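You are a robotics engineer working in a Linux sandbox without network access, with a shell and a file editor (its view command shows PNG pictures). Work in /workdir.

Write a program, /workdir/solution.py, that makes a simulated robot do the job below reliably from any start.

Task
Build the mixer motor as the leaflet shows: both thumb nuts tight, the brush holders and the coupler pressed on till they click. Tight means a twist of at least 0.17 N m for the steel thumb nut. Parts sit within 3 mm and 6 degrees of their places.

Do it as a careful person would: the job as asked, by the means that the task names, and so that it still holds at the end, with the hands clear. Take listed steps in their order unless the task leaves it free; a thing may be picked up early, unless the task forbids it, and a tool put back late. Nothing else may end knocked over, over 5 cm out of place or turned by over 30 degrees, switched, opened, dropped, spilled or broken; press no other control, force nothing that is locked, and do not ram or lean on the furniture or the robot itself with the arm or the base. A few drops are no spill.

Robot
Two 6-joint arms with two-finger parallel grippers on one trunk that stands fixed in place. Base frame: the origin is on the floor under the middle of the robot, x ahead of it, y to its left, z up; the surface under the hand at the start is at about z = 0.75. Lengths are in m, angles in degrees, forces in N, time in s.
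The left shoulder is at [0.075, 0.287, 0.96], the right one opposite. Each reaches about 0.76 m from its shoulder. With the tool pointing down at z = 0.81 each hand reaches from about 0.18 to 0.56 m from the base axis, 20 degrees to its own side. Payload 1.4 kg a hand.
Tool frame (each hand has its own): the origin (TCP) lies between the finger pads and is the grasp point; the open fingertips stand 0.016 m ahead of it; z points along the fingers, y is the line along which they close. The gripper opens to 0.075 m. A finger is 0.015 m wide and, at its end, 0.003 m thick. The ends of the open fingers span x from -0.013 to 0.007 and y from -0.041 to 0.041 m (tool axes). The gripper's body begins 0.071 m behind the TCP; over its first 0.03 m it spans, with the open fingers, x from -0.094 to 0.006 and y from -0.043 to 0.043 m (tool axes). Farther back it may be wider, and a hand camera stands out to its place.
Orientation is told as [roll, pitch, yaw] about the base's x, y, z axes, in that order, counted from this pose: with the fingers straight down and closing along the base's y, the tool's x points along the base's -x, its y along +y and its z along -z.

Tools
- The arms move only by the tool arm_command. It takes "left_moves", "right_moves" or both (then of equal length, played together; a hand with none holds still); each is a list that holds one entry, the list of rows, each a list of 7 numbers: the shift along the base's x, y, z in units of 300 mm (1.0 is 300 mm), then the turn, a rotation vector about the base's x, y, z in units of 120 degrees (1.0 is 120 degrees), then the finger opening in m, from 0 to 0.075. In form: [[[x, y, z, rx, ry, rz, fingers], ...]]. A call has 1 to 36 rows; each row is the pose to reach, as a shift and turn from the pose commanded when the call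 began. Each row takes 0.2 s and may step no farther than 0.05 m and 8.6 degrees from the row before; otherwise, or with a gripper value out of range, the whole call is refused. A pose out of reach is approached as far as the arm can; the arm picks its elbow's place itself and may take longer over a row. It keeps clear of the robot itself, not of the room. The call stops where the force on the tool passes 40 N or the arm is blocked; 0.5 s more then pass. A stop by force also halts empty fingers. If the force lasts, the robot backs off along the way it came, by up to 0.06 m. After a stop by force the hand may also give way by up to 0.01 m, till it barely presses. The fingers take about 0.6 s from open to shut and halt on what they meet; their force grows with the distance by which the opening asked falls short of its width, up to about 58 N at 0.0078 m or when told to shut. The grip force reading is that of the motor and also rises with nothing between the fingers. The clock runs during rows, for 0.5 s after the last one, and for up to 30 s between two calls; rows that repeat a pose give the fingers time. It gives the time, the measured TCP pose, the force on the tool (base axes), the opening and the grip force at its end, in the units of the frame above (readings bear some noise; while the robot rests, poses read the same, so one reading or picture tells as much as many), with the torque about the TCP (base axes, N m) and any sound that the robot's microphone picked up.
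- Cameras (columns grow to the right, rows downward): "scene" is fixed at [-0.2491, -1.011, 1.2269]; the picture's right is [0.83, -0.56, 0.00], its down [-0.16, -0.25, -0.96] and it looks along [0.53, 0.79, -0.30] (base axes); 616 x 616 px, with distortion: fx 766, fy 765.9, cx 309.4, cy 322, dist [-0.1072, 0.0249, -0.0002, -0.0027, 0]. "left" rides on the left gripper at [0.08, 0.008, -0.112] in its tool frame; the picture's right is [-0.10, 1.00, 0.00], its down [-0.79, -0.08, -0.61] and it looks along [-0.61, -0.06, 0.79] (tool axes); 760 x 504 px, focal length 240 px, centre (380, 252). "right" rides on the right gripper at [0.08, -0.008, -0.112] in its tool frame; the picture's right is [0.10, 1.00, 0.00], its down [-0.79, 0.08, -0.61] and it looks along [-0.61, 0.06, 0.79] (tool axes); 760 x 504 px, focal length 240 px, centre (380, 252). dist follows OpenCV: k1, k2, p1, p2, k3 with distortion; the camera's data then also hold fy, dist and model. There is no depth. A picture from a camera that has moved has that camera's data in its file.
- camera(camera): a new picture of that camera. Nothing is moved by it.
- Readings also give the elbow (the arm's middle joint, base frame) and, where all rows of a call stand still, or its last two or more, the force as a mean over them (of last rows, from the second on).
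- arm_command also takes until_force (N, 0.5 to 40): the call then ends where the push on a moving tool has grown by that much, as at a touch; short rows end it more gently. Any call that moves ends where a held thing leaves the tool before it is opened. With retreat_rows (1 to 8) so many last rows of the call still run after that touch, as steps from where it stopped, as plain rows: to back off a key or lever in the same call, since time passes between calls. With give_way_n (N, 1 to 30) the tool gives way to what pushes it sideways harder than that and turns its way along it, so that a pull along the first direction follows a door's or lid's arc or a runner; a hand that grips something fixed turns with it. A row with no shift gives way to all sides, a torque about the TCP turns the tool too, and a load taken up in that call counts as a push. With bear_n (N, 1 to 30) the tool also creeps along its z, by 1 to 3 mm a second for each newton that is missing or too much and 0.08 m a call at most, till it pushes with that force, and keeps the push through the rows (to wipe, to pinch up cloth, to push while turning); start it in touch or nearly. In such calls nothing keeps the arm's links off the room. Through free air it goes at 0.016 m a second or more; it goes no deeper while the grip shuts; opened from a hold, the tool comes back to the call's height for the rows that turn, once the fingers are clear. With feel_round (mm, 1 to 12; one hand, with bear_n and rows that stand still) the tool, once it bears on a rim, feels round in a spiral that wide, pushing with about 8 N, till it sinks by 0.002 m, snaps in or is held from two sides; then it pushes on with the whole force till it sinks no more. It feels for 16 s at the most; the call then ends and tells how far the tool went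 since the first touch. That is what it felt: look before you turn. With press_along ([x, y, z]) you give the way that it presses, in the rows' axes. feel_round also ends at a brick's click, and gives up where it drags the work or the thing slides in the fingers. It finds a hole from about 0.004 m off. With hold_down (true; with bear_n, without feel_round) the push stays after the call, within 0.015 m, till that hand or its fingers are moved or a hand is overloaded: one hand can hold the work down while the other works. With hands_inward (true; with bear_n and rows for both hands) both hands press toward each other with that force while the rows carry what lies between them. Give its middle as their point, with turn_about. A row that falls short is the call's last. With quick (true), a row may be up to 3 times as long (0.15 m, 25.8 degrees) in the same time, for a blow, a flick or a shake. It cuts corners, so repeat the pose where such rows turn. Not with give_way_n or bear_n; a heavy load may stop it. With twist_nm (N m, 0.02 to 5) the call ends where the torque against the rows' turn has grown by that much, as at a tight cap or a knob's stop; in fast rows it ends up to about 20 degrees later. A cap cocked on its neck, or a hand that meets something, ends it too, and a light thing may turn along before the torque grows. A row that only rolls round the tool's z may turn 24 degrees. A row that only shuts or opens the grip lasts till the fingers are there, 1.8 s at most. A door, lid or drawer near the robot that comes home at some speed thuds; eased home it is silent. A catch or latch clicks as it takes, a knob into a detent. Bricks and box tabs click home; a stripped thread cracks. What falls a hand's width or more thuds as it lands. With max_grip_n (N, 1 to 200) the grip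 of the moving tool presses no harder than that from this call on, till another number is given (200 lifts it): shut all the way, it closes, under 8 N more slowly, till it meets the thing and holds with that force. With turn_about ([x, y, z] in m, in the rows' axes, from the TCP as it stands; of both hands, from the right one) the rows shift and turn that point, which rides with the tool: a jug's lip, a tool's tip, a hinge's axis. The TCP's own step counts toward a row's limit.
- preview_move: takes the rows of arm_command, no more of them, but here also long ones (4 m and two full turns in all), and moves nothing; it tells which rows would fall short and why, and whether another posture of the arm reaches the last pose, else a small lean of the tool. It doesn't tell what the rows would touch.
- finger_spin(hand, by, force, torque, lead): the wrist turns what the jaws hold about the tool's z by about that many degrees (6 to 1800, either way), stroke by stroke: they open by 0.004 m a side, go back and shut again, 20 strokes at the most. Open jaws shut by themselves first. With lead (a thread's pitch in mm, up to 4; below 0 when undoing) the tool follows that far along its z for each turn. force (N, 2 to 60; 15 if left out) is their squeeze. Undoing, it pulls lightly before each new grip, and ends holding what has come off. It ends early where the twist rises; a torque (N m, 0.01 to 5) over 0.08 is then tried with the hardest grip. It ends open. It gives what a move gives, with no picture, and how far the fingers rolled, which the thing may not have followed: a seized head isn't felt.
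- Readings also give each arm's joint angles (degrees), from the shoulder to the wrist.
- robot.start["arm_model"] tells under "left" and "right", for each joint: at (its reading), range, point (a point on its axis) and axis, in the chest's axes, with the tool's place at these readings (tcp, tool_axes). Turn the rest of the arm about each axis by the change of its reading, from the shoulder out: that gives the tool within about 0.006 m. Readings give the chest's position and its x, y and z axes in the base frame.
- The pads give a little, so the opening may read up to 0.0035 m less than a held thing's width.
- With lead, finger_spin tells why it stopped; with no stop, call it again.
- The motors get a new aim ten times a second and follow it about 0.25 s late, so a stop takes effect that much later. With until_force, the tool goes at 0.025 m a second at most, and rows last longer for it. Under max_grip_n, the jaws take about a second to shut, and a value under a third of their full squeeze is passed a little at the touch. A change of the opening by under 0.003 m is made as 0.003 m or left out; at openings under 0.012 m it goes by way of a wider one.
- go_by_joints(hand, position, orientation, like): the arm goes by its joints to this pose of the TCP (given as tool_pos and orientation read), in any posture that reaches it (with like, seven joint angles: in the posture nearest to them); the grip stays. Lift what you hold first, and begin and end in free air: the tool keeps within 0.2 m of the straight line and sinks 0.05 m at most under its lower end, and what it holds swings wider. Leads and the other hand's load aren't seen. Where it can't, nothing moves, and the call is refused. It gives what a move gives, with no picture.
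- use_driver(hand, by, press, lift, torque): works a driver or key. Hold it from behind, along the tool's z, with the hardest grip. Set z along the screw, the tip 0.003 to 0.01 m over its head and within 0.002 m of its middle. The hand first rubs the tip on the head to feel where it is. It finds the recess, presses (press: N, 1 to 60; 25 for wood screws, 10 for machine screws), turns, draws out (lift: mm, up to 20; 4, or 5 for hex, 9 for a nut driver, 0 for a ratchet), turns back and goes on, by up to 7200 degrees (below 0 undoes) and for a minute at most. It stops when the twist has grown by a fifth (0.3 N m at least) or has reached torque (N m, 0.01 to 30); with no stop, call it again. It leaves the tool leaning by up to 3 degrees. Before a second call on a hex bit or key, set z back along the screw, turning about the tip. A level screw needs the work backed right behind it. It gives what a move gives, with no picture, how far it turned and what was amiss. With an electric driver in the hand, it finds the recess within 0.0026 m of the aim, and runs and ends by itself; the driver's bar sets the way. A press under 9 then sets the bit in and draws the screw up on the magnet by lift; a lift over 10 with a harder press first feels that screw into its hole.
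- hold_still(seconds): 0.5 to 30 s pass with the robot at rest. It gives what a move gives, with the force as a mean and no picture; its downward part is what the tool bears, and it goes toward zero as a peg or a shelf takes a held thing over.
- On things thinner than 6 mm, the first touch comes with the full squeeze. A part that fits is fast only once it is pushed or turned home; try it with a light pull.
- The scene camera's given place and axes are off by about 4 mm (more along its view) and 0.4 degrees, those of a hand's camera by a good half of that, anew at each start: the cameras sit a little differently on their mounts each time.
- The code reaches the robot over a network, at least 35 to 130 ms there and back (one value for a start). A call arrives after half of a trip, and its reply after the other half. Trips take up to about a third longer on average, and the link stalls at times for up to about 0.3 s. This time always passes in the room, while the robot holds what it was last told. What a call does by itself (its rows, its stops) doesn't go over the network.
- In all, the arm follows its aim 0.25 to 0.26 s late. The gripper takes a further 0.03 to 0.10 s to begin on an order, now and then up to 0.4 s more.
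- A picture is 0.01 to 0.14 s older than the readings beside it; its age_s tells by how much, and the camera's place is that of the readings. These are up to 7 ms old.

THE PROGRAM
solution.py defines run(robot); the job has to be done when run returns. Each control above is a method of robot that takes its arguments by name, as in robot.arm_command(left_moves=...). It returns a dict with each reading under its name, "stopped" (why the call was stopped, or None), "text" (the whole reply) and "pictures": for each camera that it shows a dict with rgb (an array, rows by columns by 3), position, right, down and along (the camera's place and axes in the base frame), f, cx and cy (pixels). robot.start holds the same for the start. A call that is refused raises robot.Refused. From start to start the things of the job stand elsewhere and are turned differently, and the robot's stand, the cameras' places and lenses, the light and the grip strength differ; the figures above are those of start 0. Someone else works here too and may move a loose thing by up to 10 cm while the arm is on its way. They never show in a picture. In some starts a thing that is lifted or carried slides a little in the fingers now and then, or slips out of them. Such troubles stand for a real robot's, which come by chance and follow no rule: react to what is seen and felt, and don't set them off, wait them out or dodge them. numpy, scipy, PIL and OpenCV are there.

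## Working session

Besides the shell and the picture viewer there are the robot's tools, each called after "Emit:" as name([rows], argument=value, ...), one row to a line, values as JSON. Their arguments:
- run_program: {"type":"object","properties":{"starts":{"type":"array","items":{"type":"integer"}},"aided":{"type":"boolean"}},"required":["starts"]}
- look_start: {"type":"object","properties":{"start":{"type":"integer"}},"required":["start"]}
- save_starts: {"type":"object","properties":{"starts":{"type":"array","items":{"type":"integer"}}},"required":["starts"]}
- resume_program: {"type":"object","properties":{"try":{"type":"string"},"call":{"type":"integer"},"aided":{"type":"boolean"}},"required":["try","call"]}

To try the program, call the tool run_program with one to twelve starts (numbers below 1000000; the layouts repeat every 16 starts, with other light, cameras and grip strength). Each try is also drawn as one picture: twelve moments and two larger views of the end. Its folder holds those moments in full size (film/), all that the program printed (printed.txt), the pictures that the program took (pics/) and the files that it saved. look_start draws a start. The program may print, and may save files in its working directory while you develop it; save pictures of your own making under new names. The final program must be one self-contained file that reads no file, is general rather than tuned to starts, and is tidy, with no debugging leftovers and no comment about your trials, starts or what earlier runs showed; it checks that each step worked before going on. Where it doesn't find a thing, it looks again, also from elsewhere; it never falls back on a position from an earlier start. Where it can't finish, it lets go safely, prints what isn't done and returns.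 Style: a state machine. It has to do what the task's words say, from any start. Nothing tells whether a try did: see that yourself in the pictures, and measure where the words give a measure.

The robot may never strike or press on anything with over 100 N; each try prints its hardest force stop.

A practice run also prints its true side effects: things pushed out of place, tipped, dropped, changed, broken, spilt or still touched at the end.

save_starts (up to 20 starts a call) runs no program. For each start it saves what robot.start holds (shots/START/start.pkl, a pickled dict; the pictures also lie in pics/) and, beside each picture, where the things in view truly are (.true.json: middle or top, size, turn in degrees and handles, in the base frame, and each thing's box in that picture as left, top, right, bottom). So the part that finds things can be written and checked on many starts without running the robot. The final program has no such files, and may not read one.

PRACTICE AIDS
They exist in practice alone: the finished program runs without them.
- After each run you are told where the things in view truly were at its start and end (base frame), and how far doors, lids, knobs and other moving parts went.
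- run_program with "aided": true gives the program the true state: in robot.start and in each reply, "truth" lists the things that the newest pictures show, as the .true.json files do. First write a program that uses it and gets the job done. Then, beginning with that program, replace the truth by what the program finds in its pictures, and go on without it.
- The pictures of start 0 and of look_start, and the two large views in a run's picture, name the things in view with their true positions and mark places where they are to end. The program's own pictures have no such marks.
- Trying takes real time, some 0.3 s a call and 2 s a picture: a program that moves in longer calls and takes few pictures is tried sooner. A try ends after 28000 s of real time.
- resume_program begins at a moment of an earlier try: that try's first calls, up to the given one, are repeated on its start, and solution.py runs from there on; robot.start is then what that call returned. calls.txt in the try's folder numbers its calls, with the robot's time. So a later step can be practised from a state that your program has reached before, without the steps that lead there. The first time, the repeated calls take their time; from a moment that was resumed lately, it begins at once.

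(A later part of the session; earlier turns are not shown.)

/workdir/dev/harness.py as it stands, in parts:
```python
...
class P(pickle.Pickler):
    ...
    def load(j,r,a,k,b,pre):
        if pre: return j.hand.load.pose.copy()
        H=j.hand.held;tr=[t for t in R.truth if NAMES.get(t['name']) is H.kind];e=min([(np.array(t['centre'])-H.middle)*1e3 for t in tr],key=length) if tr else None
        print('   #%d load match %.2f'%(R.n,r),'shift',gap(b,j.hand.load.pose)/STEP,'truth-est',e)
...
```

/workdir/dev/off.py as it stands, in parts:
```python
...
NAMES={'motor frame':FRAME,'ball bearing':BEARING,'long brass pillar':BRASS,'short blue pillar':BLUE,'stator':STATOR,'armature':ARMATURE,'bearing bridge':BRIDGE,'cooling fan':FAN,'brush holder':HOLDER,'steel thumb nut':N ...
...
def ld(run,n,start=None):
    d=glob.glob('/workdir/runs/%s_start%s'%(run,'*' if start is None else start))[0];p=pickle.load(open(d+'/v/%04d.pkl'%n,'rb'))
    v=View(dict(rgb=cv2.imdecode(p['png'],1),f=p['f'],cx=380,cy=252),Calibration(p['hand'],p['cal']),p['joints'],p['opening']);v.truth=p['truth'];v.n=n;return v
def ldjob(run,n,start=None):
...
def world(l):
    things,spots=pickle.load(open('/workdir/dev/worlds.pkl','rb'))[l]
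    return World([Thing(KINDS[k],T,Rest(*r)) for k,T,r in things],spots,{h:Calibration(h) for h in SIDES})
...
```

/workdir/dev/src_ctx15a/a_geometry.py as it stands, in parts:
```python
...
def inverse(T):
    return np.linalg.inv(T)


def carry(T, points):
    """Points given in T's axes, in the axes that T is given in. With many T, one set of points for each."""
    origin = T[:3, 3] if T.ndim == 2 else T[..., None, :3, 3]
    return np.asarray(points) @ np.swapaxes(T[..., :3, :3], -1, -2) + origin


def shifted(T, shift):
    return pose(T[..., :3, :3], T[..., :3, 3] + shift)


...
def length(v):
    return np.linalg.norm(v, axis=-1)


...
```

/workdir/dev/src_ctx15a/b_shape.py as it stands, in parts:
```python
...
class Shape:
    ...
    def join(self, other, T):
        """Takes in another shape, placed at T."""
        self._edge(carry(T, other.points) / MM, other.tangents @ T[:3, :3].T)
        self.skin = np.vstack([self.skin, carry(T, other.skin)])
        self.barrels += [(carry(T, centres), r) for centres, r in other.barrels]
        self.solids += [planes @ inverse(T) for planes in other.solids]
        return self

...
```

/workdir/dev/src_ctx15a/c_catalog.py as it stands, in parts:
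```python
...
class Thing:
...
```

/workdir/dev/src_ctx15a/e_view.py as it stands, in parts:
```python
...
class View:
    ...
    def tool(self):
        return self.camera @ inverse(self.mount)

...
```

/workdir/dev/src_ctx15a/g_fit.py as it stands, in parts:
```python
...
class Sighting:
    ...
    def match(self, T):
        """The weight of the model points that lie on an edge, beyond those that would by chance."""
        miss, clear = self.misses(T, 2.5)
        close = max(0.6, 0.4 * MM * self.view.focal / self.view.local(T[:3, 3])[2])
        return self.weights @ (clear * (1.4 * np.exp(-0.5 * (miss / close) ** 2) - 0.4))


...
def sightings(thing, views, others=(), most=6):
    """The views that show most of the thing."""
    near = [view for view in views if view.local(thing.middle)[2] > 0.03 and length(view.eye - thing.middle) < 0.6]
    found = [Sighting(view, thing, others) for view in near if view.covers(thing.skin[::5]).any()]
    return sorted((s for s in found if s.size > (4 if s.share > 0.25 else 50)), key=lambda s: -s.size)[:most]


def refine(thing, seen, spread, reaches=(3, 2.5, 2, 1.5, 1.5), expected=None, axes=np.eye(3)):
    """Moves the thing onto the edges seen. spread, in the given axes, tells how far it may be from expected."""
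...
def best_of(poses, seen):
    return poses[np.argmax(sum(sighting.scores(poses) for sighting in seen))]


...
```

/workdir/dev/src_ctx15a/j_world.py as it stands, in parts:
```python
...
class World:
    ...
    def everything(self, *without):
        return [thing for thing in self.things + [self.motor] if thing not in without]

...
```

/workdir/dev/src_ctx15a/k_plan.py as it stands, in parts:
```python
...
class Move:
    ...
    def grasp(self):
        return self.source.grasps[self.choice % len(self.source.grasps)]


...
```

```bash
cd /workdir && awk '/^== #3[0-9][0-9] |^== #2[89][0-9] /{p=1} /^== #40[3-9] |^== #41/{p=0} p' runs/045_start129/out.txt | cut -c1-230 | head -130
```

```text
== #280 PLAN t=448 real=553 cpu=54 
== #280 PICK t=448 real=558 cpu=58 brass pillar right pitch 0 pinch 0 cost 0.6 (array([ 0.46, -0.22,  0.77]), (0,0)) -> (40, 0, 14)
   #282 SEEN brass pillar match 0.57 shift [-0.8   0.38 -0.18 -0.06  0.03  0.3 ] truth-est [-0.06  0.33  0.4 ]
   #284 arrive miss [ 0.13 -0.41  0.95  0.08 -0.29 -0.2 ]
   #289 arrive miss [ 0.42 -0.19  0.59  0.1  -0.18  0.2 ]
   #290 fingers 5.0 -> 12.3 37.9
   #290 TAKEN miss [ 0.22 -0.55  0.71  0.06 -0.09 -0.2 ] truth-est [-0.93  0.36  0.4 ]
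== #291 BRING t=464 real=570 cpu=58 
== #292 INSERT t=467 real=574 cpu=58 
   #293 load match 0.68 shift [ 0.81 -0.02  0.64 -0.11 -0.73 -0.  ] truth-est [-1.21 -0.38  1.4 ]
   #293 motor match 0.43 shift [ 0.9   0.01 -1.63 -0.13 -0.24 -0.06] part at [ 41.01  -0.27 123.68]  pillar (41.4 -1.2 z0 124.0) t0 y-80
   #295 arrive miss [ 0.94 -0.11 -0.7   0.17  0.05 -0.27]
   #296 load match 0.75 shift [0.06 0.03 0.03 0.03 0.06 0.  ] truth-est [-0.43 -0.22  1.42]
   #296 motor match 0.41 shift [-0.36 -0.62 -0.14  0.06 -0.11  0.26] part at [ 40.21  -1.03 115.89]  pillar (40.4 -1.0 z0 116.0) t0 y-80
   #297 work (0.002,) at [39.08  1.11 99.27] miss [-1.11  0.71  0.72  0.34 -0.02 -0.03] F [-1.   0.1 -0.1]
   #298 load match 0.73 shift [-0.04 -0.04 -0.   -0.   -0.04 -0.  ] truth-est [-0.89  0.73  1.03]
   #298 motor match 0.43 shift [ 0.43 -0.31 -0.06 -0.03  0.02 -0.2 ] part at [39.5   0.96 99.31]  pillar (39.6 0.1 z0 99.0) t0 y-80
   #299 work (0.0, 0.005, 1) at [38.51 -0.08 14.45] miss [-1.37 -0.54 -2.46  0.3   0.13 -0.23] F [0.8 0.1 1.8]
   #300 load match 0.54 shift [-0.   -0.22  0.03  0.09 -0.12  0.  ] truth-est [-0.59 -0.11  0.93]
   #300 motor match 0.43 shift [-0.12  0.78  1.53  0.31  0.1   0.1 ] part at [38.73  0.67 12.86]  pillar (38.6 0.3 z0 14.0) t0 y-80
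== #300 RELEASE t=479 real=595 cpu=60 
   #301 fingers 24.0 -> 24.3 0.1
   #303 motor match 0.43 shift [ 0.19 -0.28 -0.87 -0.18  0.02 -0.05] part at None None
   #303 FITTED brass pillar 1 match 0.24 [-0.27 -0.03  0.97]  pillar (38.6 0.3 z0 14.0) t0 y-80
   TRUTH frame [0.415, -0.079] -170.0 t0: pillar (38.6 0.3 z0 14.0) t0 y-80
== #303 PLAN t=482 real=599 cpu=60 
== #303 PICK t=482 real=600 cpu=61 brass pillar right pitch -8 pinch 0 cost 1.5 (array([ 0.62, -0.28,  0.77]), (0,0)) -> (-40, 0, 14)
   #306 SEEN brass pillar match 0.66 shift [ 6.18  0.27 -0.27  0.02  0.1  -1.72] truth-est [-6.34 -0.32  0.37]
   #308 arrive miss [-1.48 -1.17 -3.34 -0.2   0.09 -0.16]
   #313 arrive miss [-0.05  0.68 -0.38  0.1   0.21  0.22]
   #314 fingers 5.0 -> 12.2 45.8
   #314 TAKEN miss [-0.25  0.74 -2.46  0.1   0.12 -0.17] truth-est [-5.25 -1.27  3.37]
== #315 BRING t=500 real=615 cpu=61 
== #316 INSERT t=504 real=620 cpu=61 
   #317 load match 0.49 shift [-0.91 -0.17 -0.89 -0.07  0.43 -0.01] truth-est [-0.78 -1.7   2.07]
   #317 motor match 0.58 shift [ 1.13  0.63  1.89 -0.08 -0.05 -0.44] part at [-36.3   -0.67 117.71]  pillar (-37.5 0.5 z0 121.0) t0 y-175; pillar (38.6 0.3 z0 14.0) t0 y-80
   #320 arrive miss [-0.27 -0.59 -1.39 -0.08 -0.1  -0.03]
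   #321 load match 0.69 shift [-0.12 -0.04 -0.05 -0.01 -0.17 -0.  ] truth-est [-0.66 -0.21  2.35]
   #321 motor match 0.58 shift [ 0.03 -1.01 -0.61  0.08  0.05 -0.16] part at [-40.34  -2.02 117.06]  pillar (-41.8 -0.8 z0 120.0) t0 y-175; pillar (38.6 0.3 z0 14.0) t0 y-80
   #322 work (0.002,) at [-40.19  -0.56  99.73] miss [ 0.02 -0.36  0.28 -0.34  0.17  0.05] F [ 0.3  1.  -0.6]
   #323 load match 0.73 shift [-0.01 -0.05  0.07  0.01  0.    0.  ] truth-est [-1.67 -0.7   1.76]
   #323 motor match 0.59 shift [0.25 0.3  0.45 0.06 0.   0.07] part at [-39.96  -0.39  99.19]  pillar (-40.4 1.0 z0 102.0) t1 y-175; pillar (38.6 0.3 z0 14.0) t0 y-80
   #324 work (0.0, 0.005, 1) at [-39.88  -0.76  14.15] miss [ 0.39 -0.46 -2.15 -0.41  0.23  0.21] F [-0.4  0.2  0.7]
   #325 load match 0.52 shift [0.14 0.25 0.03 0.08 0.33 0.01] truth-est [-0.26  0.14  2.82]
   #325 motor match 0.43 shift [-0.4  -0.14 -0.45 -0.16 -0.03  0.11] part at [-40.16  -0.47  14.59]  pillar (-41.6 0.2 z0 18.0) t1 y-175; pillar (38.6 0.3 z0 14.0) t0 y-80
== #325 RELEASE t=516 real=642 cpu=62 
   #326 fingers 24.0 -> 24.2 0.1
   #328 motor match 0.48 shift [ 0.05 -0.43  0.87 -0.07 -0.    0.08] part at None None
   #328 FITTED brass pillar 1 match 0.37 [ 0.1  -0.01 -0.92]  pillar (-40.6 0.1 z0 14.0) t0 y175; pillar (38.6 0.3 z0 14.0) t0 y-80
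   TRUTH frame [0.415, -0.079] -170.0 t0: pillar (-40.6 0.1 z0 14.0) t0 y175; pillar (38.6 0.3 z0 14.0) t0 y-80
== #328 PLAN t=519 real=646 cpu=62 
== #328 PICK t=519 real=646 cpu=62 stator left pitch 24 pinch 0 cost 2.5 (array([0.47, 0.17, 0.77]), (0,0)) -> (0, 0, 45.7)
   #332 SEEN stator match 0.50 shift [ 0.02 -0.31  0.64  0.04  0.07 -0.08] truth-est [ 0.62 -0.11 -1.05]
   #333 arrive miss [-1.09 -0.01 -1.29 -0.07  0.21 -0.05]
   #336 arrive miss [ 0.7  -0.43  0.12  0.07 -0.31 -0.06]
   #337 fingers 47.0 -> 55.8 53.6
   #337 TAKEN miss [-0.38  0.07 -0.25  0.16 -0.05 -0.14] truth-est [ 0.27  0.03 -1.05]
== #338 BRING t=537 real=660 cpu=62 
== #339 INSERT t=541 real=665 cpu=62 
   #340 load match 0.47 shift [-0.29  0.14  0.31  0.05 -0.51  0.01] truth-est [-1.77 -0.61 -1.13]
   #340 motor match 0.36 shift [ 0.71  1.34 -0.85  0.29 -0.06  0.38] part at [  6.64  -4.68 104.01]  stator (5.4 -4.0 z0 103.5) t3 y0
   #341 work () at [  2.23  -2.36 102.96] miss [ 2.37 -1.7   3.73 -0.68 -0.63  0.24] F [ 3.4 -3.9 -0.7]
   #342 load match 0.46 shift [ 0.06  0.01 -0.11  0.02 -0.01 -0.01] truth-est [-2.02 -1.3  -2.18]
   #342 motor match 0.34 shift [0.08 0.28 0.04 0.07 0.03 0.08] part at [  2.49  -2.24 103.  ]  stator (1.8 -1.3 z0 101.5) t1 y0
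   #343 work (0.002,) at [ 1.95 -0.54 85.36] miss [ 1.78 -0.11  8.33 -0.3  -0.62  0.24] F [-0.6  0.6 -5.8]
   #344 load match 0.50 shift [ 0.19 -0.   -0.19 -0.03  0.02 -0.03] truth-est [-0.62 -0.8  -1.63]
   #344 motor match 0.35 shift [-0.53 -0.54  0.12 -0.02 -0.02 -0.32] part at [ 1.56 -0.95 85.34]  stator (-0.0 0.0 z0 84.5) t1 y0
   #345 work (0.0, 0.005, 1) at [ 1.6  -0.2  46.01] miss [ 1.55  0.07 -2.31  0.02 -0.17 -0.11] F [-0.9 -0.1 -1.1]
   #346 load match 0.53 shift [ 0.15 -0.02 -0.29  0.04 -0.09  0.06] truth-est [-0.33 -0.18 -1.51]
   #346 motor match 0.42 shift [-0.88  0.01  0.15 -0.08  0.17  0.4 ] part at [ 1.13  0.02 46.06]  stator (-0.0 0.0 z0 45.5) t0 y0
== #346 RELEASE t=550 real=689 cpu=64 
   #347 fingers 66.0 -> 65.8 0.1
   #349 motor match 0.34 shift [-1.27 -0.93 -0.37  0.05 -0.07 -0.33] part at None None
   #349 FITTED stator 1 match 0.35 [ 0.51 -0.52  0.04]  stator (-0.0 0.0 z0 45.5) t0 y0
   TRUTH frame [0.415, -0.079] -170.0 t0: stator (-0.0 0.0 z0 45.5) t0 y0
== #349 PLAN t=553 real=694 cpu=64 
== #349 PICK t=553 real=694 cpu=64 armature right pitch 8 pinch 0 cost 0.2 (array([ 0.47, -0.36,  0.81]), (0,0)) -> (0, 0, 18)
   #352 SEEN armature match 0.46 shift [ 0.9   1.2   0.18 -0.03 -0.08 -0.78] truth-est [-0.84 -1.44 -0.86]
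   #353 arrive miss [-0.72  0.5   0.45 -0.15  0.25  0.23]
   #357 arrive miss [ 0.38 -0.7   0.09 -0.16 -0.1   0.06]
   #358 fingers -1.0 -> 7.1 58.8
   #358 TAKEN miss [ 0.56 -0.39  0.07 -0.1  -0.15 -0.32] truth-est [-0.87 -1.49 -0.86]
== #359 BRING t=569 real=708 cpu=65 
== #360 INSERT t=572 real=711 cpu=65 
   #361 load match 0.07 shift [ 0.19 -0.06 -0.03 -0.07  0.15  0.01] truth-est [  0.52  -4.13 -33.39]
   #361 motor match 0.42 shift [ 1.28  2.41 -0.46 -0.01 -0.31  0.32] part at [  2.32   6.84 116.8 ]  armature (0.6 9.0 z0 83.5) t4 y-1
   #365 arrive miss [ 1.57  0.12  2.88  0.34 -0.35  0.05]
   #366 load match 0.09 shift [-0.24 -0.07  0.26 -0.07 -0.27  0.01] truth-est [  1.14  -3.2  -33.51]
   #366 motor match 0.38 shift [-0.17 -0.31  0.56 -0.02  0.08  0.21] part at [ 1.94  0.2  83.35]  armature (0.3 2.0 z0 50.5) t4 y-1
   #367 work (0.002,) at [-0.01 -0.79 75.01] miss [ 0.54 -0.78 -3.01  0.    0.23  0.  ] F [ 0.1  0.4 -2.3]
   #368 load match 0.11 shift [ 0.18  0.06  0.04 -0.04  0.43  0.01] truth-est [  0.32  -2.22 -33.12]
   #368 motor match 0.38 shift [ 0.38 -1.1  -0.25 -0.08  0.05 -0.37] part at [ 0.41 -1.94 75.2 ]  armature (-1.0 0.2 z0 42.5) t4 y0
   #369 work () at [ 1.32 -1.8  60.7 ] miss [  1.8   -0.8  -11.7   -0.42   0.09  -0.42] F [-0.5 -0.6  2.5]
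   #370 load match 0.10 shift [-0.17  0.   -0.28  0.06 -0.28 -0.01] truth-est [ -0.42  -1.73 -32.92]
   #370 motor match 0.42 shift [ 0.25 -0.62 -0.37 -0.03 -0.1   0.12] part at [ 1.23 -2.38 61.37]  armature (1.0 -0.2 z0 28.5) t4 y0
   #371 work (0.002,) at [ 1.33 -1.77 60.05] miss [  3.18   0.   -24.02  -0.87   0.85  -0.32] F [-3.2 -1.4  6. ]
   #372 load match 0.11 shift [-0.05 -0.03  0.2   0.03 -0.06 -0.  ] truth-est [  0.17  -0.57 -31.4 ]
   #372 motor match 0.42 shift [-0.13 -0.51 -0.81  0.09  0.03 -0.33] part at [ 1.07 -2.3  60.66]  armature (1.0 -0.2 z0 28.5) t4 y0
   #373 work () at [ 1.24 -2.41 61.7 ] miss [  3.09  -0.97 -12.68  -0.67   0.82  -0.73] F [-3.3 -1.8 -1.6]
   #374 load match 0.11 shift [-0.14 -0.07 -0.04 -0.01 -0.21  0.  ] truth-est [  0.33  -0.65 -32.5 ]
   #374 motor match 0.43 shift [-0.37  0.04  0.55 -0.02  0.06  0.1 ] part at [ 0.84 -2.19 61.21]  armature (1.0 -0.2 z0 28.5) t4 y0
   #375 work (0.002,) at [ 0.09 -2.32 60.36] miss [  3.    -0.88 -24.34  -0.96   0.71  -0.53] F [0.1 0.3 5.7]
   #376 load match 0.11 shift [ 0.15  0.03  0.04 -0.02  0.17  0.  ] truth-est [  0.16  -0.64 -31.59]
   #376 motor match 0.43 shift [ 0.29  0.1  -0.64 -0.02 -0.09  0.  ] part at [ 0.43 -2.31 60.94]  armature (-0.0 0.0 z0 28.5) t3 y0
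   #377 work () at [ 1.16 -3.68 61.74] miss [  2.6   -1.85 -12.72  -0.89   0.45  -0.52] F [-2.5 -2.9  0.7]
   #378 load match 0.11 shift [ 0.01 -0.01 -0.05  0.02 -0.03 -0.  ] truth-est [  1.16  -2.   -32.44]
   #378 motor match 0.45 shift [-0.9   1.18  0.37 -0.06 -0.02  0.16] part at [ 0.48 -2.29 61.42]  armature (-0.0 0.0 z0 28.5) t3 y0
   #379 work (0.0025,) at [-0.62 -1.39 60.84] miss [  2.81  -0.08 -24.82  -1.08   0.69  -0.1 ] F [-1.6 -1.5  5.2]
   #380 load match 0.12 shift [-0.05 -0.06  0.12 -0.05 -0.06  0.01] truth-est [  0.17  -1.03 -31.75]
   #380 motor match 0.45 shift [ 1.07 -0.79 -0.14  0.01  0.04 -0.18] part at [ 0.29 -2.3  60.87]  armature (-0.0 0.0 z0 28.5) t3 y0
   #381 work () at [ 1.02 -3.04 61.95] miss [  2.56  -1.15 -12.93  -0.96   0.57  -0.43] F [-1.9 -0.2 -2.3]
   #382 load match 0.11 shift [ 0.08  0.05 -0.06  0.01  0.11 -0.  ] truth-est [  0.74  -1.86 -32.88]
   #382 motor match 0.46 shift [-0.83  0.69  0.61  0.03  0.02  0.21] part at [ 0.41 -2.33 61.39]  armature (-0.0 0.0 z0 28.5) t3 y0
   #383 work (0.003,) at [-0.1  -1.88 50.24] miss [  3.21  -1.22 -14.23  -0.7    0.14  -0.16] F [0.1 0.1 2.1]
   #384 load match 0.10 shift [ 0.2  -0.19  0.01 -0.16 -1.17  0.02] truth-est [  0.25  -1.53 -31.68]
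   #384 motor match 0.41 shift [ 0.36 -0.1  -0.22  0.    0.05 -0.17] part at [ 0.52 -1.91 50.42]  armature (1.0 -0.2 z0 18.5) t2 y0
   #385 work () at [-0.22 -1.5  53.25] miss [ 0.37 -1.07 -4.26 -0.26  0.18 -0.17] F [-2.2 -0.4 -3.6]
   #386 load match 0.14 shift [ 0.1   0.   -0.13  0.07  0.22 -0.01] truth-est [ -0.95  -0.85 -33.66]
   #386 motor match 0.41 shift [ 0.39 -0.47  0.94  0.02 -0.04 -0.07] part at [ 0.16 -2.07 52.43]  armature (-0.2 -1.0 z0 19.5) t1 y0
   #387 work (0.002,) at [-0.98 -1.53 49.84] miss [  3.29  -1.21 -13.84  -0.71  -0.03  -0.4 ] F [1.4 0.1 2. ]
   #388 load match 0.12 shift [ 0.22  0.03 -0.18  0.03 -0.   -0.  ] truth-est [ -0.87  -1.04 -32.22]
   #388 motor match 0.42 shift [ 0.09  0.16 -0.69 -0.01 -0.04  0.11] part at [-0.67 -1.46 50.69]  armature (-1.0 0.2 z0 18.5) t1 y0
   #389 work () at [ 0.18 -2.07 53.23] miss [ 0.25 -0.97 -4.22 -0.6  -0.17 -0.27] F [-1.3 -0.9 -2.1]
   #390 load match 0.15 shift [-0.01 -0.03  0.22 -0.02 -0.15  0.  ] truth-est [  0.08  -1.55 -33.53]
   #390 motor match 0.42 shift [-0.85  0.92  0.73 -0.01 -0.01  0.2 ] part at [-0.54 -0.97 52.27]  armature (-1.0 0.2 z0 19.5) t1 y0
   #391 work (0.0035,) at [-1.36 -0.76 49.64] miss [  2.74  -0.87 -13.65  -0.59   0.06  -0.07] F [0.9 0.  2.4]
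   #392 load match 0.14 shift [ 0.13 -0.01 -0.29  0.02  0.05 -0.  ] truth-est [ -0.56  -0.52 -32.18]
   #392 motor match 0.41 shift [ 0.54 -0.63 -0.86 -0.03  0.01 -0.15] part at [-0.76 -1.49 50.79]  armature (-1.2 -0.8 z0 18.5) t1 y0
   #393 work () at [ 0.57 -1.77 52.45] miss [ 0.7  -0.93 -3.45 -0.42 -0.11 -0.2 ] F [-1.  -0.9 -2.6]
   #394 load match 0.11 shift [-0.07  0.06  0.13 -0.01 -0.05  0.  ] truth-est [ -0.35  -1.83 -33.73]
```

```bash
cd /workdir && cat dev/off.py; cat > dev/t44.py <<'E'
import glob,re,numpy as np,collections
S=collections.defaultdict(list);low=[]
for d in sorted(glob.glob('/workdir/runs/0[3-4]*_start*')):
    try: L=open(d+'/out.txt')
    except: continue
    part=''
    for l in L:
        if ' PICK ' in l and l.startswith('=='): part=re.sub(r' (left|right) pitch.*','',' '.join(l.split()[6:]))
        if l.startswith('=='): st=l.split()[2]
        m=re.match(r'\s+#(\d+) load match (\S+) shift \[([^\]]+)\] truth-est (.*)',l)
        if not m: continue
        e=np.array([float(x) for x in m[4].strip('[] \n').split()]) if '[' in m[4] else np.zeros(3)
        S[part,st].append((float(m[2]),np.linalg.norm(e),e[2]))
        if abs(e[2])>5.5 and np.linalg.norm(e)<45: low.append((d.split('/')[-1],int(m[1]),st,part,float(m[2]),e))
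for k,v in sorted(S.items()):
    v=np.array(v);print(k,len(v),'match',np.percentile(v[:,0],[0,1,5,50]).round(2))
last=None
for x in low:
    if x[0]+x[3]!=last: print(*x)
    last=x[0]+x[3]
E
python3 dev/t44.py
```

```text
import sys,os,time; sys.path.insert(0,'/workdir/dev')
os.environ['OMP_NUM_THREADS']='1';os.environ['OPENBLAS_NUM_THREADS']='1'
import lib,build,pickle; build.load(globals())
np.set_printoptions(suppress=True,precision=2,linewidth=200);cv2.setNumThreads(1)
NAMES={'motor frame':FRAME,'ball bearing':BEARING,'long brass pillar':BRASS,'short blue pillar':BLUE,'stator':STATOR,'armature':ARMATURE,'bearing bridge':BRIDGE,'cooling fan':FAN,'brush holder':HOLDER,'steel thumb nut':NUT,'black coupler':COUPLER,'peg board':BOARD}
def true_thing(t):
    k=NAMES[t['name']];R=about('z',t['yaw'])
    if k is HOLDER and t['tilt']>45: R=R@about('y',-90)
    T=pose(R,np.array(t['centre'])-R@k.middle);rest=Rest(0,8 if T[2,3]>.755 else 0)
    if k is HOLDER and t['tilt']>45: T=T@pose(about('z',180));rest=k.rests[0]
    return Thing(k,T,rest)
def mkview(l,cal):
    h=l['cam'];T=pose(lib.rpy2R(l['read'][h+'_orientation']),l['read'][h+'_tool_pos']);v=View(l['pic'],cal[h],joints_for(h,T),l['read'][h+'_width']);v.tag=l['tag'];v.truth=l['truth'];return v
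def survey(s,cached=True):
    dn=f'/workdir/runs/008_start{s}' if isinstance(s,int) else s;L=lib.load_log(dn);cal={h:Calibration(h) for h in SIDES}
    V=[mkview(l,cal) for l in L if l['tag']=='survey'];f=dn+'/cal.pkl'
    if cached and os.path.exists(f):
        vals,cams,spots=pickle.load(open(f,'rb'));cal={h:Calibration(h,vals[h]) for h in SIDES}
        for v,c in zip(V,cams): v.camera=c;v.mount=cal[v.hand].mount
    else:
        spots,eq=calibrate_by_spots(V,cal);F=search([k for k in KINDS for i in range(k.count)],V,[]);calibrate_by_things(V,cal,F,eq);print('found',len(F));pickle.dump(({h:c.values for h,c in cal.items()},[v.camera for v in V],spots),open(f,'wb'))
    tr={(t['name'],tuple(t['centre'])):t for l in L for t in l['truth'] or [] if t['name'] in NAMES}
    return L,V,cal,spots,[true_thing(t) for t in tr.values()]
def draw(v,things,c,half=.04,n=300,others=()):
    p=dict(rgb=v.rgb,f=v.focal,cx=v.centre[0]+.5,cy=v.centre[1]+.5);c=np.asarray(c);im=lib.look_at(p,c,half,n,v.camera)
    z=unit(c-v.eye);ex=unit(np.cross(z,UP));ey=np.cross(z,ex)
    for t in things:
        X=carry(t.pose,t.kind.shape.outline(carry(inverse(t.pose),v.eye))[0]);X=X[~v.behind(X,[o for o in list(things)+list(others) if o is not t])];d=X-v.eye;d=d/(d@z)[:,None]*length(c-v.eye)
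        for u in np.c_[d@ex,d@ey]/half*n/2+n/2: cv2.circle(im,tuple((u*16).astype(int)),12,(0,255,0),-1,16,4)
    return im
STARTS=(1,4,7,12,13,14,15)
import glob
def ld(run,n,start=None):
    d=glob.glob('/workdir/runs/%s_start%s'%(run,'*' if start is None else start))[0];p=pickle.load(open(d+'/v/%04d.pkl'%n,'rb'))
    v=View(dict(rgb=cv2.imdecode(p['png'],1),f=p['f'],cx=380,cy=252),Calibration(p['hand'],p['cal']),p['joints'],p['opening']);v.truth=p['truth'];v.n=n;return v
def ldjob(run,n,start=None):
    d=glob.glob('/workdir/runs/%s_start%s'%(run,'*' if start is None else start))[0]
    f=max((f for f in glob.glob(d+'/ck/*') if int(os.path.basename(f)[:4])<=n),key=os.path.getmtime)
    class U(pickle.Unpickler):
        def persistent_load(s,i): return None if i=='robot' else KINDS[int(i[1:])] if i[0]=='K' else STAGES[int(i[1:].split(',')[0])][int(i.split(',')[1])]
        def find_class(s,m,n): return globals()[n] if m in('harness','__main__','off') else super().find_class(m,n)
    j=U(open(f,'rb')).load()
    for t in (j.world.everything()+j.world.fitted if j.world else [])+([j.move.source.thing,j.move.target.thing] if j.move else []):
        if isinstance(t.rest,tuple): t.rest=Rest(*t.rest)
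    return j
def save(f,ims,cols=3):
    ims=list(ims);ims+=[np.zeros_like(ims[0])]*(-len(ims)%cols)
    cv2.imwrite(f,np.vstack([np.hstack(ims[i:i+cols]) for i in range(0,len(ims),cols)]))
def topview(W,extra=(),S=1000):
    im=np.full((int(.75*S),int(1.3*S),3),255,np.uint8);px=lambda p:(int((.65-p[1])*S),int((.85-p[0])*S))
    for x in np.arange(.1,.85,.1): cv2.line(im,px((x,-.65)),px((x,.65)),(225,225,225));cv2.putText(im,'%.1f'%x,px((x,.64)),0,.4,0)
    for y in np.arange(-.6,.65,.1): cv2.line(im,px((.1,y)),px((.85,y)),(225,225,225));cv2.putText(im,'%.1f'%y,px((.11,y)),0,.4,0)
    C=W.cloud()
    for p in C[np.argsort(C[:,2])]: cv2.circle(im,px(p),1,tuple(int(c) for c in cv2.applyColorMap(np.uint8([[np.clip((p[2]-.75)/.15*255,0,255)]]),cv2.COLORMAP_JET)[0,0]),-1)
    for t in W.things: cv2.putText(im,t.kind.name[:5],px(t.middle+[.015,-.012,0]),0,.4,0)
    for P in extra:
        for p in P: cv2.circle(im,px(p),2,(255,0,255),-1)
    return im
class Rb: start={f'{h}_{k}':v for h in SIDES for k,v in dict(orientation=[0,0,0],tool_pos=[.3,SIDES[h]*.3,1],width=.07,wrist_force=[0,0,0],torque=[0,0,0]).items()}|dict(pictures={h:dict(position=np.zeros(3)) for h in SIDES})
def world(l):
    things,spots=pickle.load(open('/workdir/dev/worlds.pkl','rb'))[l]
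    return World([Thing(KINDS[k],T,Rest(*r)) for k,T,r in things],spots,{h:Calibration(h) for h in SIDES})
def views(run,s,a,b): return [ld(run,int(f[-8:-4]),s) for f in sorted(glob.glob(f'/workdir/runs/{run}_start{s}/v/*')) if a<=int(f[-8:-4])<=b]
def resurvey(run,s):
    V=[ld(run,int(f[-8:-4]),s) for f in sorted(glob.glob(f'/workdir/runs/{run}_start{s}/v/*'))[:24]];cal={h:Calibration(h) for h in SIDES}
    spots,eq=calibrate_by_spots(V,cal);tr={(t['name'],tuple(t['centre'])):t for v in V for t in v.truth or [] if t['name'] in NAMES}
    return V,cal,spots,eq,[true_thing(t) for t in tr.values()]
('', 'PLAN') 31 match [0.15 0.16 0.19 0.41]
('armature', 'INSERT') 539 match [0.   0.   0.   0.48]
('armature', 'SET_DOWN') 5 match [0.   0.   0.   0.05]
('bearing', 'INSERT') 514 match [0.38 0.46 0.53 0.73]
('bearing', 'SET_DOWN') 42 match [0.49 0.51 0.58 0.75]
('blue pillar', 'INSERT') 457 match [0.   0.   0.   0.61]
('blue pillar', 'SET_DOWN') 17 match [0.22 0.24 0.34 0.71]
('brass pillar', 'INSERT') 489 match [0.   0.28 0.4  0.66]
('brass pillar', 'SET_DOWN') 35 match [0.47 0.47 0.54 0.79]
('bridge', 'INSERT') 346 match [0.3  0.33 0.39 0.58]
('bridge', 'SET_DOWN') 5 match [0.45 0.45 0.46 0.53]
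('brush holder', 'INSERT') 1097 match [0.21 0.27 0.33 0.47]
('brush holder', 'SET_DOWN') 229 match [0.33 0.4  0.46 0.64]
('coupler', 'INSERT') 457 match [0.21 0.3  0.39 0.61]
('coupler', 'SET_DOWN') 11 match [0.33 0.34 0.36 0.5 ]
('fan', 'INSERT') 207 match [0.27 0.31 0.34 0.47]
('stator', 'INSERT') 268 match [0.39 0.4  0.44 0.56]
('stator', 'SET_DOWN') 14 match [0.42 0.42 0.43 0.58]
('thumb nut', 'INSERT') 329 match [0.36 0.39 0.44 0.66]
('thumb nut', 'SET_DOWN') 39 match [0.35 0.4  0.47 0.63]
030_start63 254 INSERT brush holder 0.44 [4.97 0.16 9.08]
032_start77 372 INSERT brass pillar 0.35 [ -0.54  -2.9  -10.36]
045_start129 361 INSERT armature 0.07 [  0.52  -4.13 -33.39]
```

```bash
cd /workdir && grep -c "load match 0.0[0-9]\|load match -0" runs/0[34]*/out.txt | grep -v ":0"; grep -n "load match 0.0[0-9]\|load match -0" runs/0[34]*/out.txt | awk -F: '{c[$1]++; if(c[$1]<3) print}' | cut -c1-200; awk '/^== #(40[3-9]|4[1-9][0-9]|5[0-9][0-9]|6[0-9][0-9]) /{p=1} /^== #7/{p=0} p' runs/045_start129/out.txt | grep -v "motor match\| work " | cut -c1-200 | awk 'NR<14 || NR>75' | head -120
```

```text
runs/030_start55/out.txt:1
runs/030_start56/out.txt:1
runs/030_start59/out.txt:1
runs/030_start60/out.txt:2
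runs/030_start61/out.txt:1
runs/030_start63/out.txt:2
runs/031_start64/out.txt:10
runs/031_start66/out.txt:2
runs/032_start72/out.txt:2
runs/032_start73/out.txt:1
runs/032_start76/out.txt:2
runs/032_start77/out.txt:1
runs/032_start78/out.txt:1
runs/037_start81/out.txt:18
runs/037_start82/out.txt:1
runs/037_start86/out.txt:2
runs/037_start87/out.txt:1
runs/039_start88/out.txt:3
runs/039_start89/out.txt:3
runs/039_start91/out.txt:1
runs/039_start92/out.txt:3
runs/039_start93/out.txt:2
runs/039_start94/out.txt:1
runs/039_start95/out.txt:1
runs/041_start105/out.txt:2
runs/041_start106/out.txt:1
runs/041_start107/out.txt:1
runs/041_start108/out.txt:2
runs/041_start111/out.txt:1
runs/043_start112/out.txt:2
runs/043_start113/out.txt:1
runs/045_start122/out.txt:1
runs/045_start123/out.txt:1
runs/045_start124/out.txt:1
runs/045_start125/out.txt:1
runs/045_start126/out.txt:1
runs/045_start127/out.txt:2
runs/045_start128/out.txt:1
runs/045_start129/out.txt:19
runs/030_start55/out.txt:326:   #502 load match 0.00 shift [-0.  0.  0.  0. -0. -0.] truth-est [1.06 0.43 1.38]
runs/030_start56/out.txt:352:   #443 load match 0.00 shift [ 0. -0.  0.  0. -0.  0.] truth-est [-0.46 -0.    1.19]
runs/030_start59/out.txt:344:   #489 load match 0.00 shift [ 0.  0.  0. -0.  0.  0.] truth-est [ 0.24  0.33 -0.09]
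runs/030_start60/out.txt:538:   #595 load match 0.00 shift [ 0.  0.  0. -0. -0.  0.] truth-est [-0.08 -2.43  0.78]
runs/030_start60/out.txt:542:   #597 load match 0.00 shift [ 0. -0.  0.  0. -0.  0.] truth-est [ 0.47 -2.19  0.68]
runs/030_start61/out.txt:346:   #410 load match 0.00 shift [ 0.  0.  0. -0. -0. -0.] truth-est [-0.78 -1.25  0.32]
runs/030_start63/out.txt:407:   #376 load match 0.00 shift [ 0.  0.  0. -0.  0.  0.] truth-est [ 0.11 -1.13  0.65]
runs/030_start63/out.txt:447:   #397 load match 0.00 shift [ 0. -0.  0.  0.  0. -0.] truth-est [ 0.33 -1.11  0.79]
runs/031_start64/out.txt:310:   #509 load match 0.00 shift [ 0.  0. -0. -0.  0.  0.] truth-est [-0.7 -1.2  0.8]
runs/031_start64/out.txt:324:   #535 load match 0.00 shift [-0. -0. -0. -0. -0.  0.] truth-est [-1.46 -0.79 -0.34]
runs/031_start66/out.txt:443:   #729 load match 0.00 shift [0. 0. 0. 0. 0. 0.] truth-est [-0.76  0.24  0.29]
runs/031_start66/out.txt:446:   #731 load match 0.00 shift [ 0.  0.  0.  0. -0.  0.] truth-est [-0.38  0.64  0.17]
runs/032_start72/out.txt:343:   #548 load match 0.00 shift [ 0.  0.  0. -0.  0. -0.] truth-est [ 0.68 -0.54 -0.09]
runs/032_start72/out.txt:376:   #602 load match 0.00 shift [ 0.  0.  0.  0. -0. -0.] truth-est [-0.43 -0.22  0.69]
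runs/032_start73/out.txt:378:   #514 load match 0.00 shift [-0.  0.  0.  0. -0.  0.] truth-est [-1.17 -0.34  0.49]
runs/032_start76/out.txt:390:   #584 load match 0.00 shift [ 0. -0.  0.  0.  0. -0.] truth-est [-1.55  0.15 -0.51]
runs/032_start76/out.txt:393:   #586 load match 0.00 shift [ 0.  0.  0. -0.  0. -0.] truth-est [-1.57  0.3  -0.02]
runs/032_start77/out.txt:363:   #524 load match 0.00 shift [-0.  0.  0.  0.  0. -0.] truth-est [-0.57  0.18  0.93]
runs/032_start78/out.txt:397:   #532 load match 0.00 shift [-0.  0.  0. -0. -0. -0.] truth-est [-0.15 -0.06  0.43]
runs/037_start81/out.txt:343:   #645 load match 0.00 shift [ 0. -0.  0. -0.  0. -0.] truth-est [-0.35  0.47 -0.05]
runs/037_start81/out.txt:346:   #647 load match 0.00 shift [-0.  0.  0.  0. -0. -0.] truth-est [-0.22 -0.05  0.45]
runs/037_start82/out.txt:335:   #472 load match 0.00 shift [ 0.  0.  0. -0. -0.  0.] truth-est [0.02 0.06 0.4 ]
runs/037_start86/out.txt:449:   #681 load match 0.00 shift [ 0.  0.  0. -0.  0. -0.] truth-est [-1.78  0.19  0.49]
runs/037_start86/out.txt:477:   #717 load match 0.00 shift [-0. -0.  0. -0. -0. -0.] truth-est [-0.66  0.42  0.43]
runs/037_start87/out.txt:683:   #990 load match 0.00 shift [ 0. -0.  0. -0. -0.  0.] truth-est [ 0.94 -0.31  0.8 ]
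runs/039_start88/out.txt:277:   #333 load match 0.00 shift [-0.  0.  0.  0.  0. -0.] truth-est [-0.88 -0.59  0.77]
runs/039_start88/out.txt:304:   #362 load match 0.00 shift [ 0.  0.  0. -0.  0. -0.] truth-est [-0.87 -0.71  0.57]
runs/039_start89/out.txt:332:   #378 load match 0.00 shift [ 0. -0.  0. -0. -0. -0.] truth-est [-0.56 -0.63  0.53]
runs/039_start89/out.txt:335:   #380 load match 0.00 shift [-0.  0.  0.  0.  0. -0.] truth-est [-0.56 -0.94 -0.16]
runs/039_start91/out.txt:338:   #391 load match 0.00 shift [ 0. -0.  0.  0.  0. -0.] truth-est [ 0.59 -0.25 -0.23]
runs/039_start92/out.txt:320:   #381 load match 0.00 shift [-0.  0. -0. -0.  0.  0.] truth-est [-0.01 -1.25  0.69]
runs/039_start92/out.txt:345:   #404 load match 0.00 shift [0. 0. 0. 0. 0. 0.] truth-est [-0.08 -1.04 -0.09]
runs/039_start93/out.txt:294:   #333 load match 0.00 shift [ 0.  0.  0. -0.  0. -0.] truth-est [ 0.53 -0.74 -0.34]
runs/039_start93/out.txt:297:   #335 load match 0.00 shift [ 0.  0.  0. -0. -0.  0.] truth-est [ 0.75 -0.89  0.26]
runs/039_start94/out.txt:344:   #404 load match 0.00 shift [ 0.  0.  0.  0.  0. -0.] truth-est [ 0.31 -0.94  0.51]
runs/039_start95/out.txt:355:   #412 load match 0.00 shift [-0. -0.  0. -0. -0. -0.] truth-est [-0.11 -0.86  1.35]
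runs/041_start105/out.txt:366:   #431 load match 0.00 shift [ 0.  0. -0. -0.  0.  0.] truth-est [-0.41 -0.84  0.08]
runs/041_start105/out.txt:394:   #452 load match 0.00 shift [-0. -0.  0.  0.  0.  0.] truth-est [-0.87  0.2   1.08]
runs/041_start106/out.txt:263:   #346 load match 0.00 shift [ 0.  0. -0.  0.  0. -0.] truth-est [ 1.05  2.56 -0.25]
runs/041_start107/out.txt:317:   #360 load match 0.00 shift [ 0. -0.  0. -0.  0. -0.] truth-est [ 0.3  -0.66  0.43]
runs/041_start108/out.txt:368:   #444 load match 0.00 shift [-0. -0.  0. -0. -0. -0.] truth-est [-0.06 -1.3  -0.57]
runs/041_start108/out.txt:371:   #446 load match 0.00 shift [ 0. -0.  0. -0.  0. -0.] truth-est [ 0.41 -0.3  -0.58]
runs/041_start111/out.txt:347:   #401 load match 0.00 shift [ 0.  0.  0.  0. -0. -0.] truth-est [ 0.01 -0.24  1.23]
runs/043_start112/out.txt:367:   #423 load match 0.00 shift [ 0.  0.  0.  0. -0.  0.] truth-est [-1.21 -0.17 -0.01]
runs/043_start112/out.txt:370:   #425 load match 0.00 shift [ 0.  0.  0.  0. -0.  0.] truth-est [-0.93 -0.21  0.12]
runs/043_start113/out.txt:385:   #475 load match 0.00 shift [ 0.  0.  0. -0.  0.  0.] truth-est [-1.63 -0.14  0.13]
runs/045_start122/out.txt:398:   #484 load match 0.00 shift [ 0.  0.  0.  0. -0. -0.] truth-est [-0.63  0.82  1.65]
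runs/045_start123/out.txt:337:   #379 load match 0.00 shift [ 0.  0.  0. -0.  0. -0.] truth-est [-0.01  0.2  -0.22]
runs/045_start124/out.txt:368:   #447 load match 0.00 shift [-0.  0.  0. -0. -0.  0.] truth-est [ 1.15 -1.37 -0.19]
runs/045_start125/out.txt:296:   #329 load match 0.00 shift [-0.  0. -0. -0.  0. -0.] truth-est [ 0.16 -0.18  0.24]
runs/045_start126/out.txt:355:   #407 load match 0.00 shift [ 0.  0.  0.  0.  0. -0.] truth-est [-0.94 -0.2   0.81]
runs/045_start127/out.txt:317:   #385 load match 0.00 shift [ 0.  0.  0.  0.  0. -0.] truth-est [-0.36 -0.31  0.38]
runs/045_start127/out.txt:342:   #405 load match 0.00 shift [ 0. -0.  0.  0. -0.  0.] truth-est [-0.4  -0.76  1.1 ]
runs/045_start128/out.txt:324:   #366 load match 0.00 shift [0. 0. 0. 0. 0. 0.] truth-est [-1.11  0.05 -1.13]
runs/045_start129/out.txt:280:   #361 load match 0.07 shift [ 0.19 -0.06 -0.03 -0.07  0.15  0.01] truth-est [  0.52  -4.13 -33.39]
runs/045_start129/out.txt:283:   #366 load match 0.09 shift [-0.24 -0.07  0.26 -0.07 -0.27  0.01] truth-est [  1.14  -3.2  -33.51]
== #403 INSERT t=637 real=857 cpu=70 
   #404 load match 0.09 shift [-0.3  -0.02  0.4  -0.04 -0.14  0.  ] truth-est [ -0.93  -2.78 -32.75]
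   #405 arrive miss [ 0.21 -0.39  1.19  0.19 -0.5  -0.05]
   #406 load match 0.10 shift [ 0.17  0.05 -0.03 -0.02  0.29  0.  ] truth-est [ -0.53  -2.37 -33.07]
   #408 load match 0.09 shift [ 0.06  0.04 -0.16  0.06 -0.04 -0.01] truth-est [ -0.48  -1.11 -33.84]
   #410 load match 0.13 shift [ 0.16 -0.15  0.15 -0.03  0.2   0.  ] truth-est [ -0.86   0.48 -32.94]
   #412 load match 0.13 shift [-0.07  0.01  0.18 -0.05 -0.08  0.  ] truth-est [ -1.09  -0.3  -31.6 ]
   #414 load match 0.10 shift [-0.    0.04  0.01  0.04 -0.1  -0.  ] truth-est [ -0.12  -0.67 -32.61]
   #416 load match 0.14 shift [ 0.08 -0.05 -0.12 -0.02 -0.2   0.  ] truth-est [ -0.21  -0.22 -31.39]
   #418 load match 0.10 shift [-0.2   0.1   0.    0.02 -0.4  -0.  ] truth-est [ -0.34   0.07 -32.4 ]
   #420 load match 0.12 shift [ 0.12 -0.07  0.14  0.05  0.05 -0.  ] truth-est [ -0.27  -0.18 -31.19]
   #422 load match 0.11 shift [ 0.06  0.11 -0.23  0.02 -0.03 -0.  ] truth-est [ -0.45  -0.27 -32.33]
   #424 load match 0.11 shift [-0.1  -0.1   0.15  0.   -0.06 -0.  ] truth-est [ -0.84   0.02 -31.37]
Setback in INSERT: the armature does not go in
== #549 RECOVER t=861 real=1246 cpu=85 
== #551 FIND t=865 real=1250 cpu=85 
== #551 PLAN t=865 real=1250 cpu=85 
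== #551 BRING t=865 real=1250 cpu=86 
== #552 SET_DOWN t=868 real=1253 cpu=86 
   #553 load match 0.12 shift [-0.26  0.02 -0.05  0.02  0.02 -0.  ] truth-est [ -2.36   0.14 -32.55]
Setback in SET_DOWN: the right hand fell short
== #559 RECOVER t=874 real=1258 cpu=86 
== #561 FIND t=876 real=1261 cpu=86 
== #561 PLAN t=876 real=1261 cpu=86 
== #561 BRING t=876 real=1261 cpu=86 
== #562 SET_DOWN t=878 real=1263 cpu=86 
   #563 load match 0.02 shift [ 0.2   0.08  0.06  0.04  0.14 -0.  ] truth-est [  0.99  10.37 -31.36]
Setback in SET_DOWN: the right hand fell short
== #569 RECOVER t=883 real=1270 cpu=86 
== #571 FIND t=886 real=1272 cpu=86 
== #571 PLAN t=886 real=1272 cpu=86 
== #571 BRING t=886 real=1273 cpu=87 
== #572 SET_DOWN t=887 real=1274 cpu=87 
   #573 load match 0.05 shift [-0.08 -0.06  0.04 -0.05  0.19  0.01] truth-est [ 12.26  22.43 -25.  ]
   #579 fingers 26.0 -> 26.0 0.2
   #581 SEEN armature match 0.00 shift [0. 0. 0. 0. 0. 0.] truth-est [  8.16   5.56 -43.5 ]
Setback in SET_DOWN: the armature is not where it was put
== #581 RECOVER t=894 real=1282 cpu=87 
== #581 FIND t=894 real=1282 cpu=87 
   #591 UPDATE lost [] found [('armature', array([ 0.48, -0.35,  0.77]), (90,17.3))] missing []
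      truth []
   #641 UPDATE lost [] found [] missing []
      truth []
== #641 PLAN t=991 real=1363 cpu=92 
== #641 PICK t=991 real=1364 cpu=92 armature right pitch -44 pinch 0 cost 5.4 (array([ 0.48, -0.35,  0.77]), (90,17.3)) -> (0, 0, 18)
   #643 SEEN armature match 0.49 shift [ 0.37 -1.53  0.75 -0.08  0.05 -0.37] truth-est [ 0.19  1.57 -0.09]
   #644 arrive miss [-0.83  0.27 -0.23  0.01 -0.02 -0.33]
   #648 arrive miss [ 0.82 -0.22 -0.64 -0.01 -0.07 -0.1 ]
   #649 fingers -1.0 -> 7.4 58.4
   #649 TAKEN miss [ 0.52  0.07 -0.6   0.1   0.1  -0.08] truth-est [ 0.58  1.33 -1.08]
== #650 BRING t=1003 real=1373 cpu=92 
   #651 arm_command {} stopped in row 14 (right hand): the held thing left the tool; the commanded pose is now the measured one ['heard: thud', 'stopped in row 14 (right hand): the held thing left the
Setback in BRING: the right hand was stopped: stopped in row 14 (right hand): the held thing left the tool; the commanded pose is now the measured one
== #651 RECOVER t=1007 real=1377 cpu=92 
== #651 FIND t=1007 real=1377 cpu=92 
   #661 UPDATE lost [] found [('armature', array([ 0.45, -0.29,  0.77]), (90,17.3))] missing []
      truth []
== #661 PLAN t=1024 real=1392 cpu=96 
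== #661 PICK t=1024 real=1393 cpu=96 armature right pitch -52 pinch 0 cost 5.8 (array([ 0.45, -0.29,  0.77]), (90,17.3)) -> (0, 0, 18)
   #663 SEEN armature match 0.46 shift [-0.41  0.39  0.46  0.01 -0.   -0.04] truth-est [-0.19  0.5   0.18]
   #664 arrive miss [-0.87 -0.52 -0.55  0.32  0.03 -0.09]
   #666 arrive miss [-0.14  0.76 -0.41 -0.1   0.16 -0.01]
   #667 fingers -1.0 -> 7.4 59.2
   #667 TAKEN miss [ 0.35  0.46  0.08 -0.1   0.24 -0.14] truth-est [ 0.24 -0.51 -0.82]
== #668 BRING t=1036 real=1404 cpu=96 
== #669 INSERT t=1042 real=1411 cpu=96 
   #670 load match 0.00 shift [ 0.  0.  0. -0. -0. -0.] truth-est [-0.34 -1.09 -1.36]
   #674 arrive miss [ 0.44  0.35  1.76  0.02 -0.47  0.19]
   #675 load match 0.00 shift [ 0. -0.  0.  0. -0.  0.] truth-est [-0.6  -0.22 -1.92]
   #677 load match 0.00 shift [ 0.  0. -0.  0.  0.  0.] truth-est [-0.58  0.06 -1.56]
   #679 load match 0.00 shift [ 0.  0. -0. -0. -0.  0.] truth-est [-0.35  0.39 -1.22]
   #681 load match 0.00 shift [0. 0. 0. 0. 0. 0.] truth-est [-0.45  0.13 -1.83]
   #683 load match 0.00 shift [-0.  0. -0. -0. -0. -0.] truth-est [-0.36  0.66 -1.8 ]
   #685 load match 0.00 shift [-0.  0.  0.  0.  0.  0.] truth-est [ 0.08  0.01 -1.37]
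   #687 load match 0.00 shift [ 0.  0. -0. -0. -0. -0.] truth-est [-0.19 -1.11 -0.94]
== #687 RELEASE t=1064 real=1448 cpu=97 
   #688 fingers 18.0 -> 18.4 0.0
   #690 FITTED armature 1 match 0.35 [0.01 0.23 7.1 ]  armature (1.2 0.8 z0 17.5) t0 y152
   TRUTH frame [0.416, -0.079] -170.0 t0: armature (1.2 0.8 z0 17.5) t0 y152
== #690 CHECK t=1066 real=1451 cpu=98 
   #701 FITTED armature 5 match 0.27 [0.01 0.43 0.01]  armature (1.2 0.8 z0 17.5) t0 y152
```

```bash
cd /workdir && cat > dev/t45.py <<'E'
# slide search offline: false locks and recovery of made-up slides
from off import *
import sys
def fits_for(job,view,d):
    hand,others,axes=job.hand,job.world.everything(),view.tool[:3,:3]
    kind=hand.load.kind
    last=shifted(view.tool@hand.load.pose,d*UP);gripped=shifted(view.tool@hand.gripped,d*UP)
    seen=sightings(Thing(kind,last),[view],others)
    if not seen: return None
    top=carry(inverse(view.tool)@gripped,kind.shape.skin)[:,2].min()
    dist=np.arange(-(0.3*kind.height+2)*MM,0.018-top,0.75*MM)
    sl=(dist[:,None,None,None]*np.array([axes[:,2],-UP])[:,None]+np.array([-.7,0,.7])[:,None]*MM*axes[:,1]).reshape(-1,3)
    slid=best_of(shifted(gripped,sl),seen);out=[]
    for start,exp in((last,gripped),(slid,gripped),(slid,slid)):
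        held=Thing(kind,start);m=refine(held,sightings(held,[view],others),IN_HAND,expected=exp,axes=axes)
        tr=[t for t in view.truth or [] if NAMES.get(t['name']) is kind];e=min([(np.array(t['centre'])-held.middle)*1e3 for t in tr],key=length) if tr else np.full(3,np.nan)
        out.append((m,length(e),e[2]))
    return out,(slid[:3,3]-gripped[:3,3])*1e3
res=[]
runs=sys.argv[1].split(',')
for run in runs:
  for d in sorted(glob.glob(f'/workdir/runs/{run}_start*')):
    s=int(d.split('start')[-1])
    for f in sorted(glob.glob(d+'/ck/*_INSERT.pkl')+glob.glob(d+'/ck/*_SET_DOWN.pkl')):
        n=int(os.path.basename(f)[:4])
        if not os.path.exists(d+'/v/%04d.pkl'%(n+1)): continue
        try: j=ldjob(run,n,s)
        except Exception as e: print('skip',f,e);break
        if not j.hand.load: continue
        v=ld(run,n+1,s);k=j.hand.load.kind
        for dd in(0,0.27*k.height*MM):
            r=fits_for(j,v,dd)
            if r: res.append((run,s,n,k.name,dd*1e3,j.move.grasp.pitch,*r))
pickle.dump(res,open('/tmp/t45_%s.pkl'%runs[0],'wb'));print(len(res))
E
(timeout 550 python3 dev/t45.py 045,043 > /tmp/a.txt 2>&1 &); timeout 550 python3 dev/t45.py 041,039 2>&1 | tail -3; sleep 5; tail -3 /tmp/a.txt
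```

```text
670
543
```

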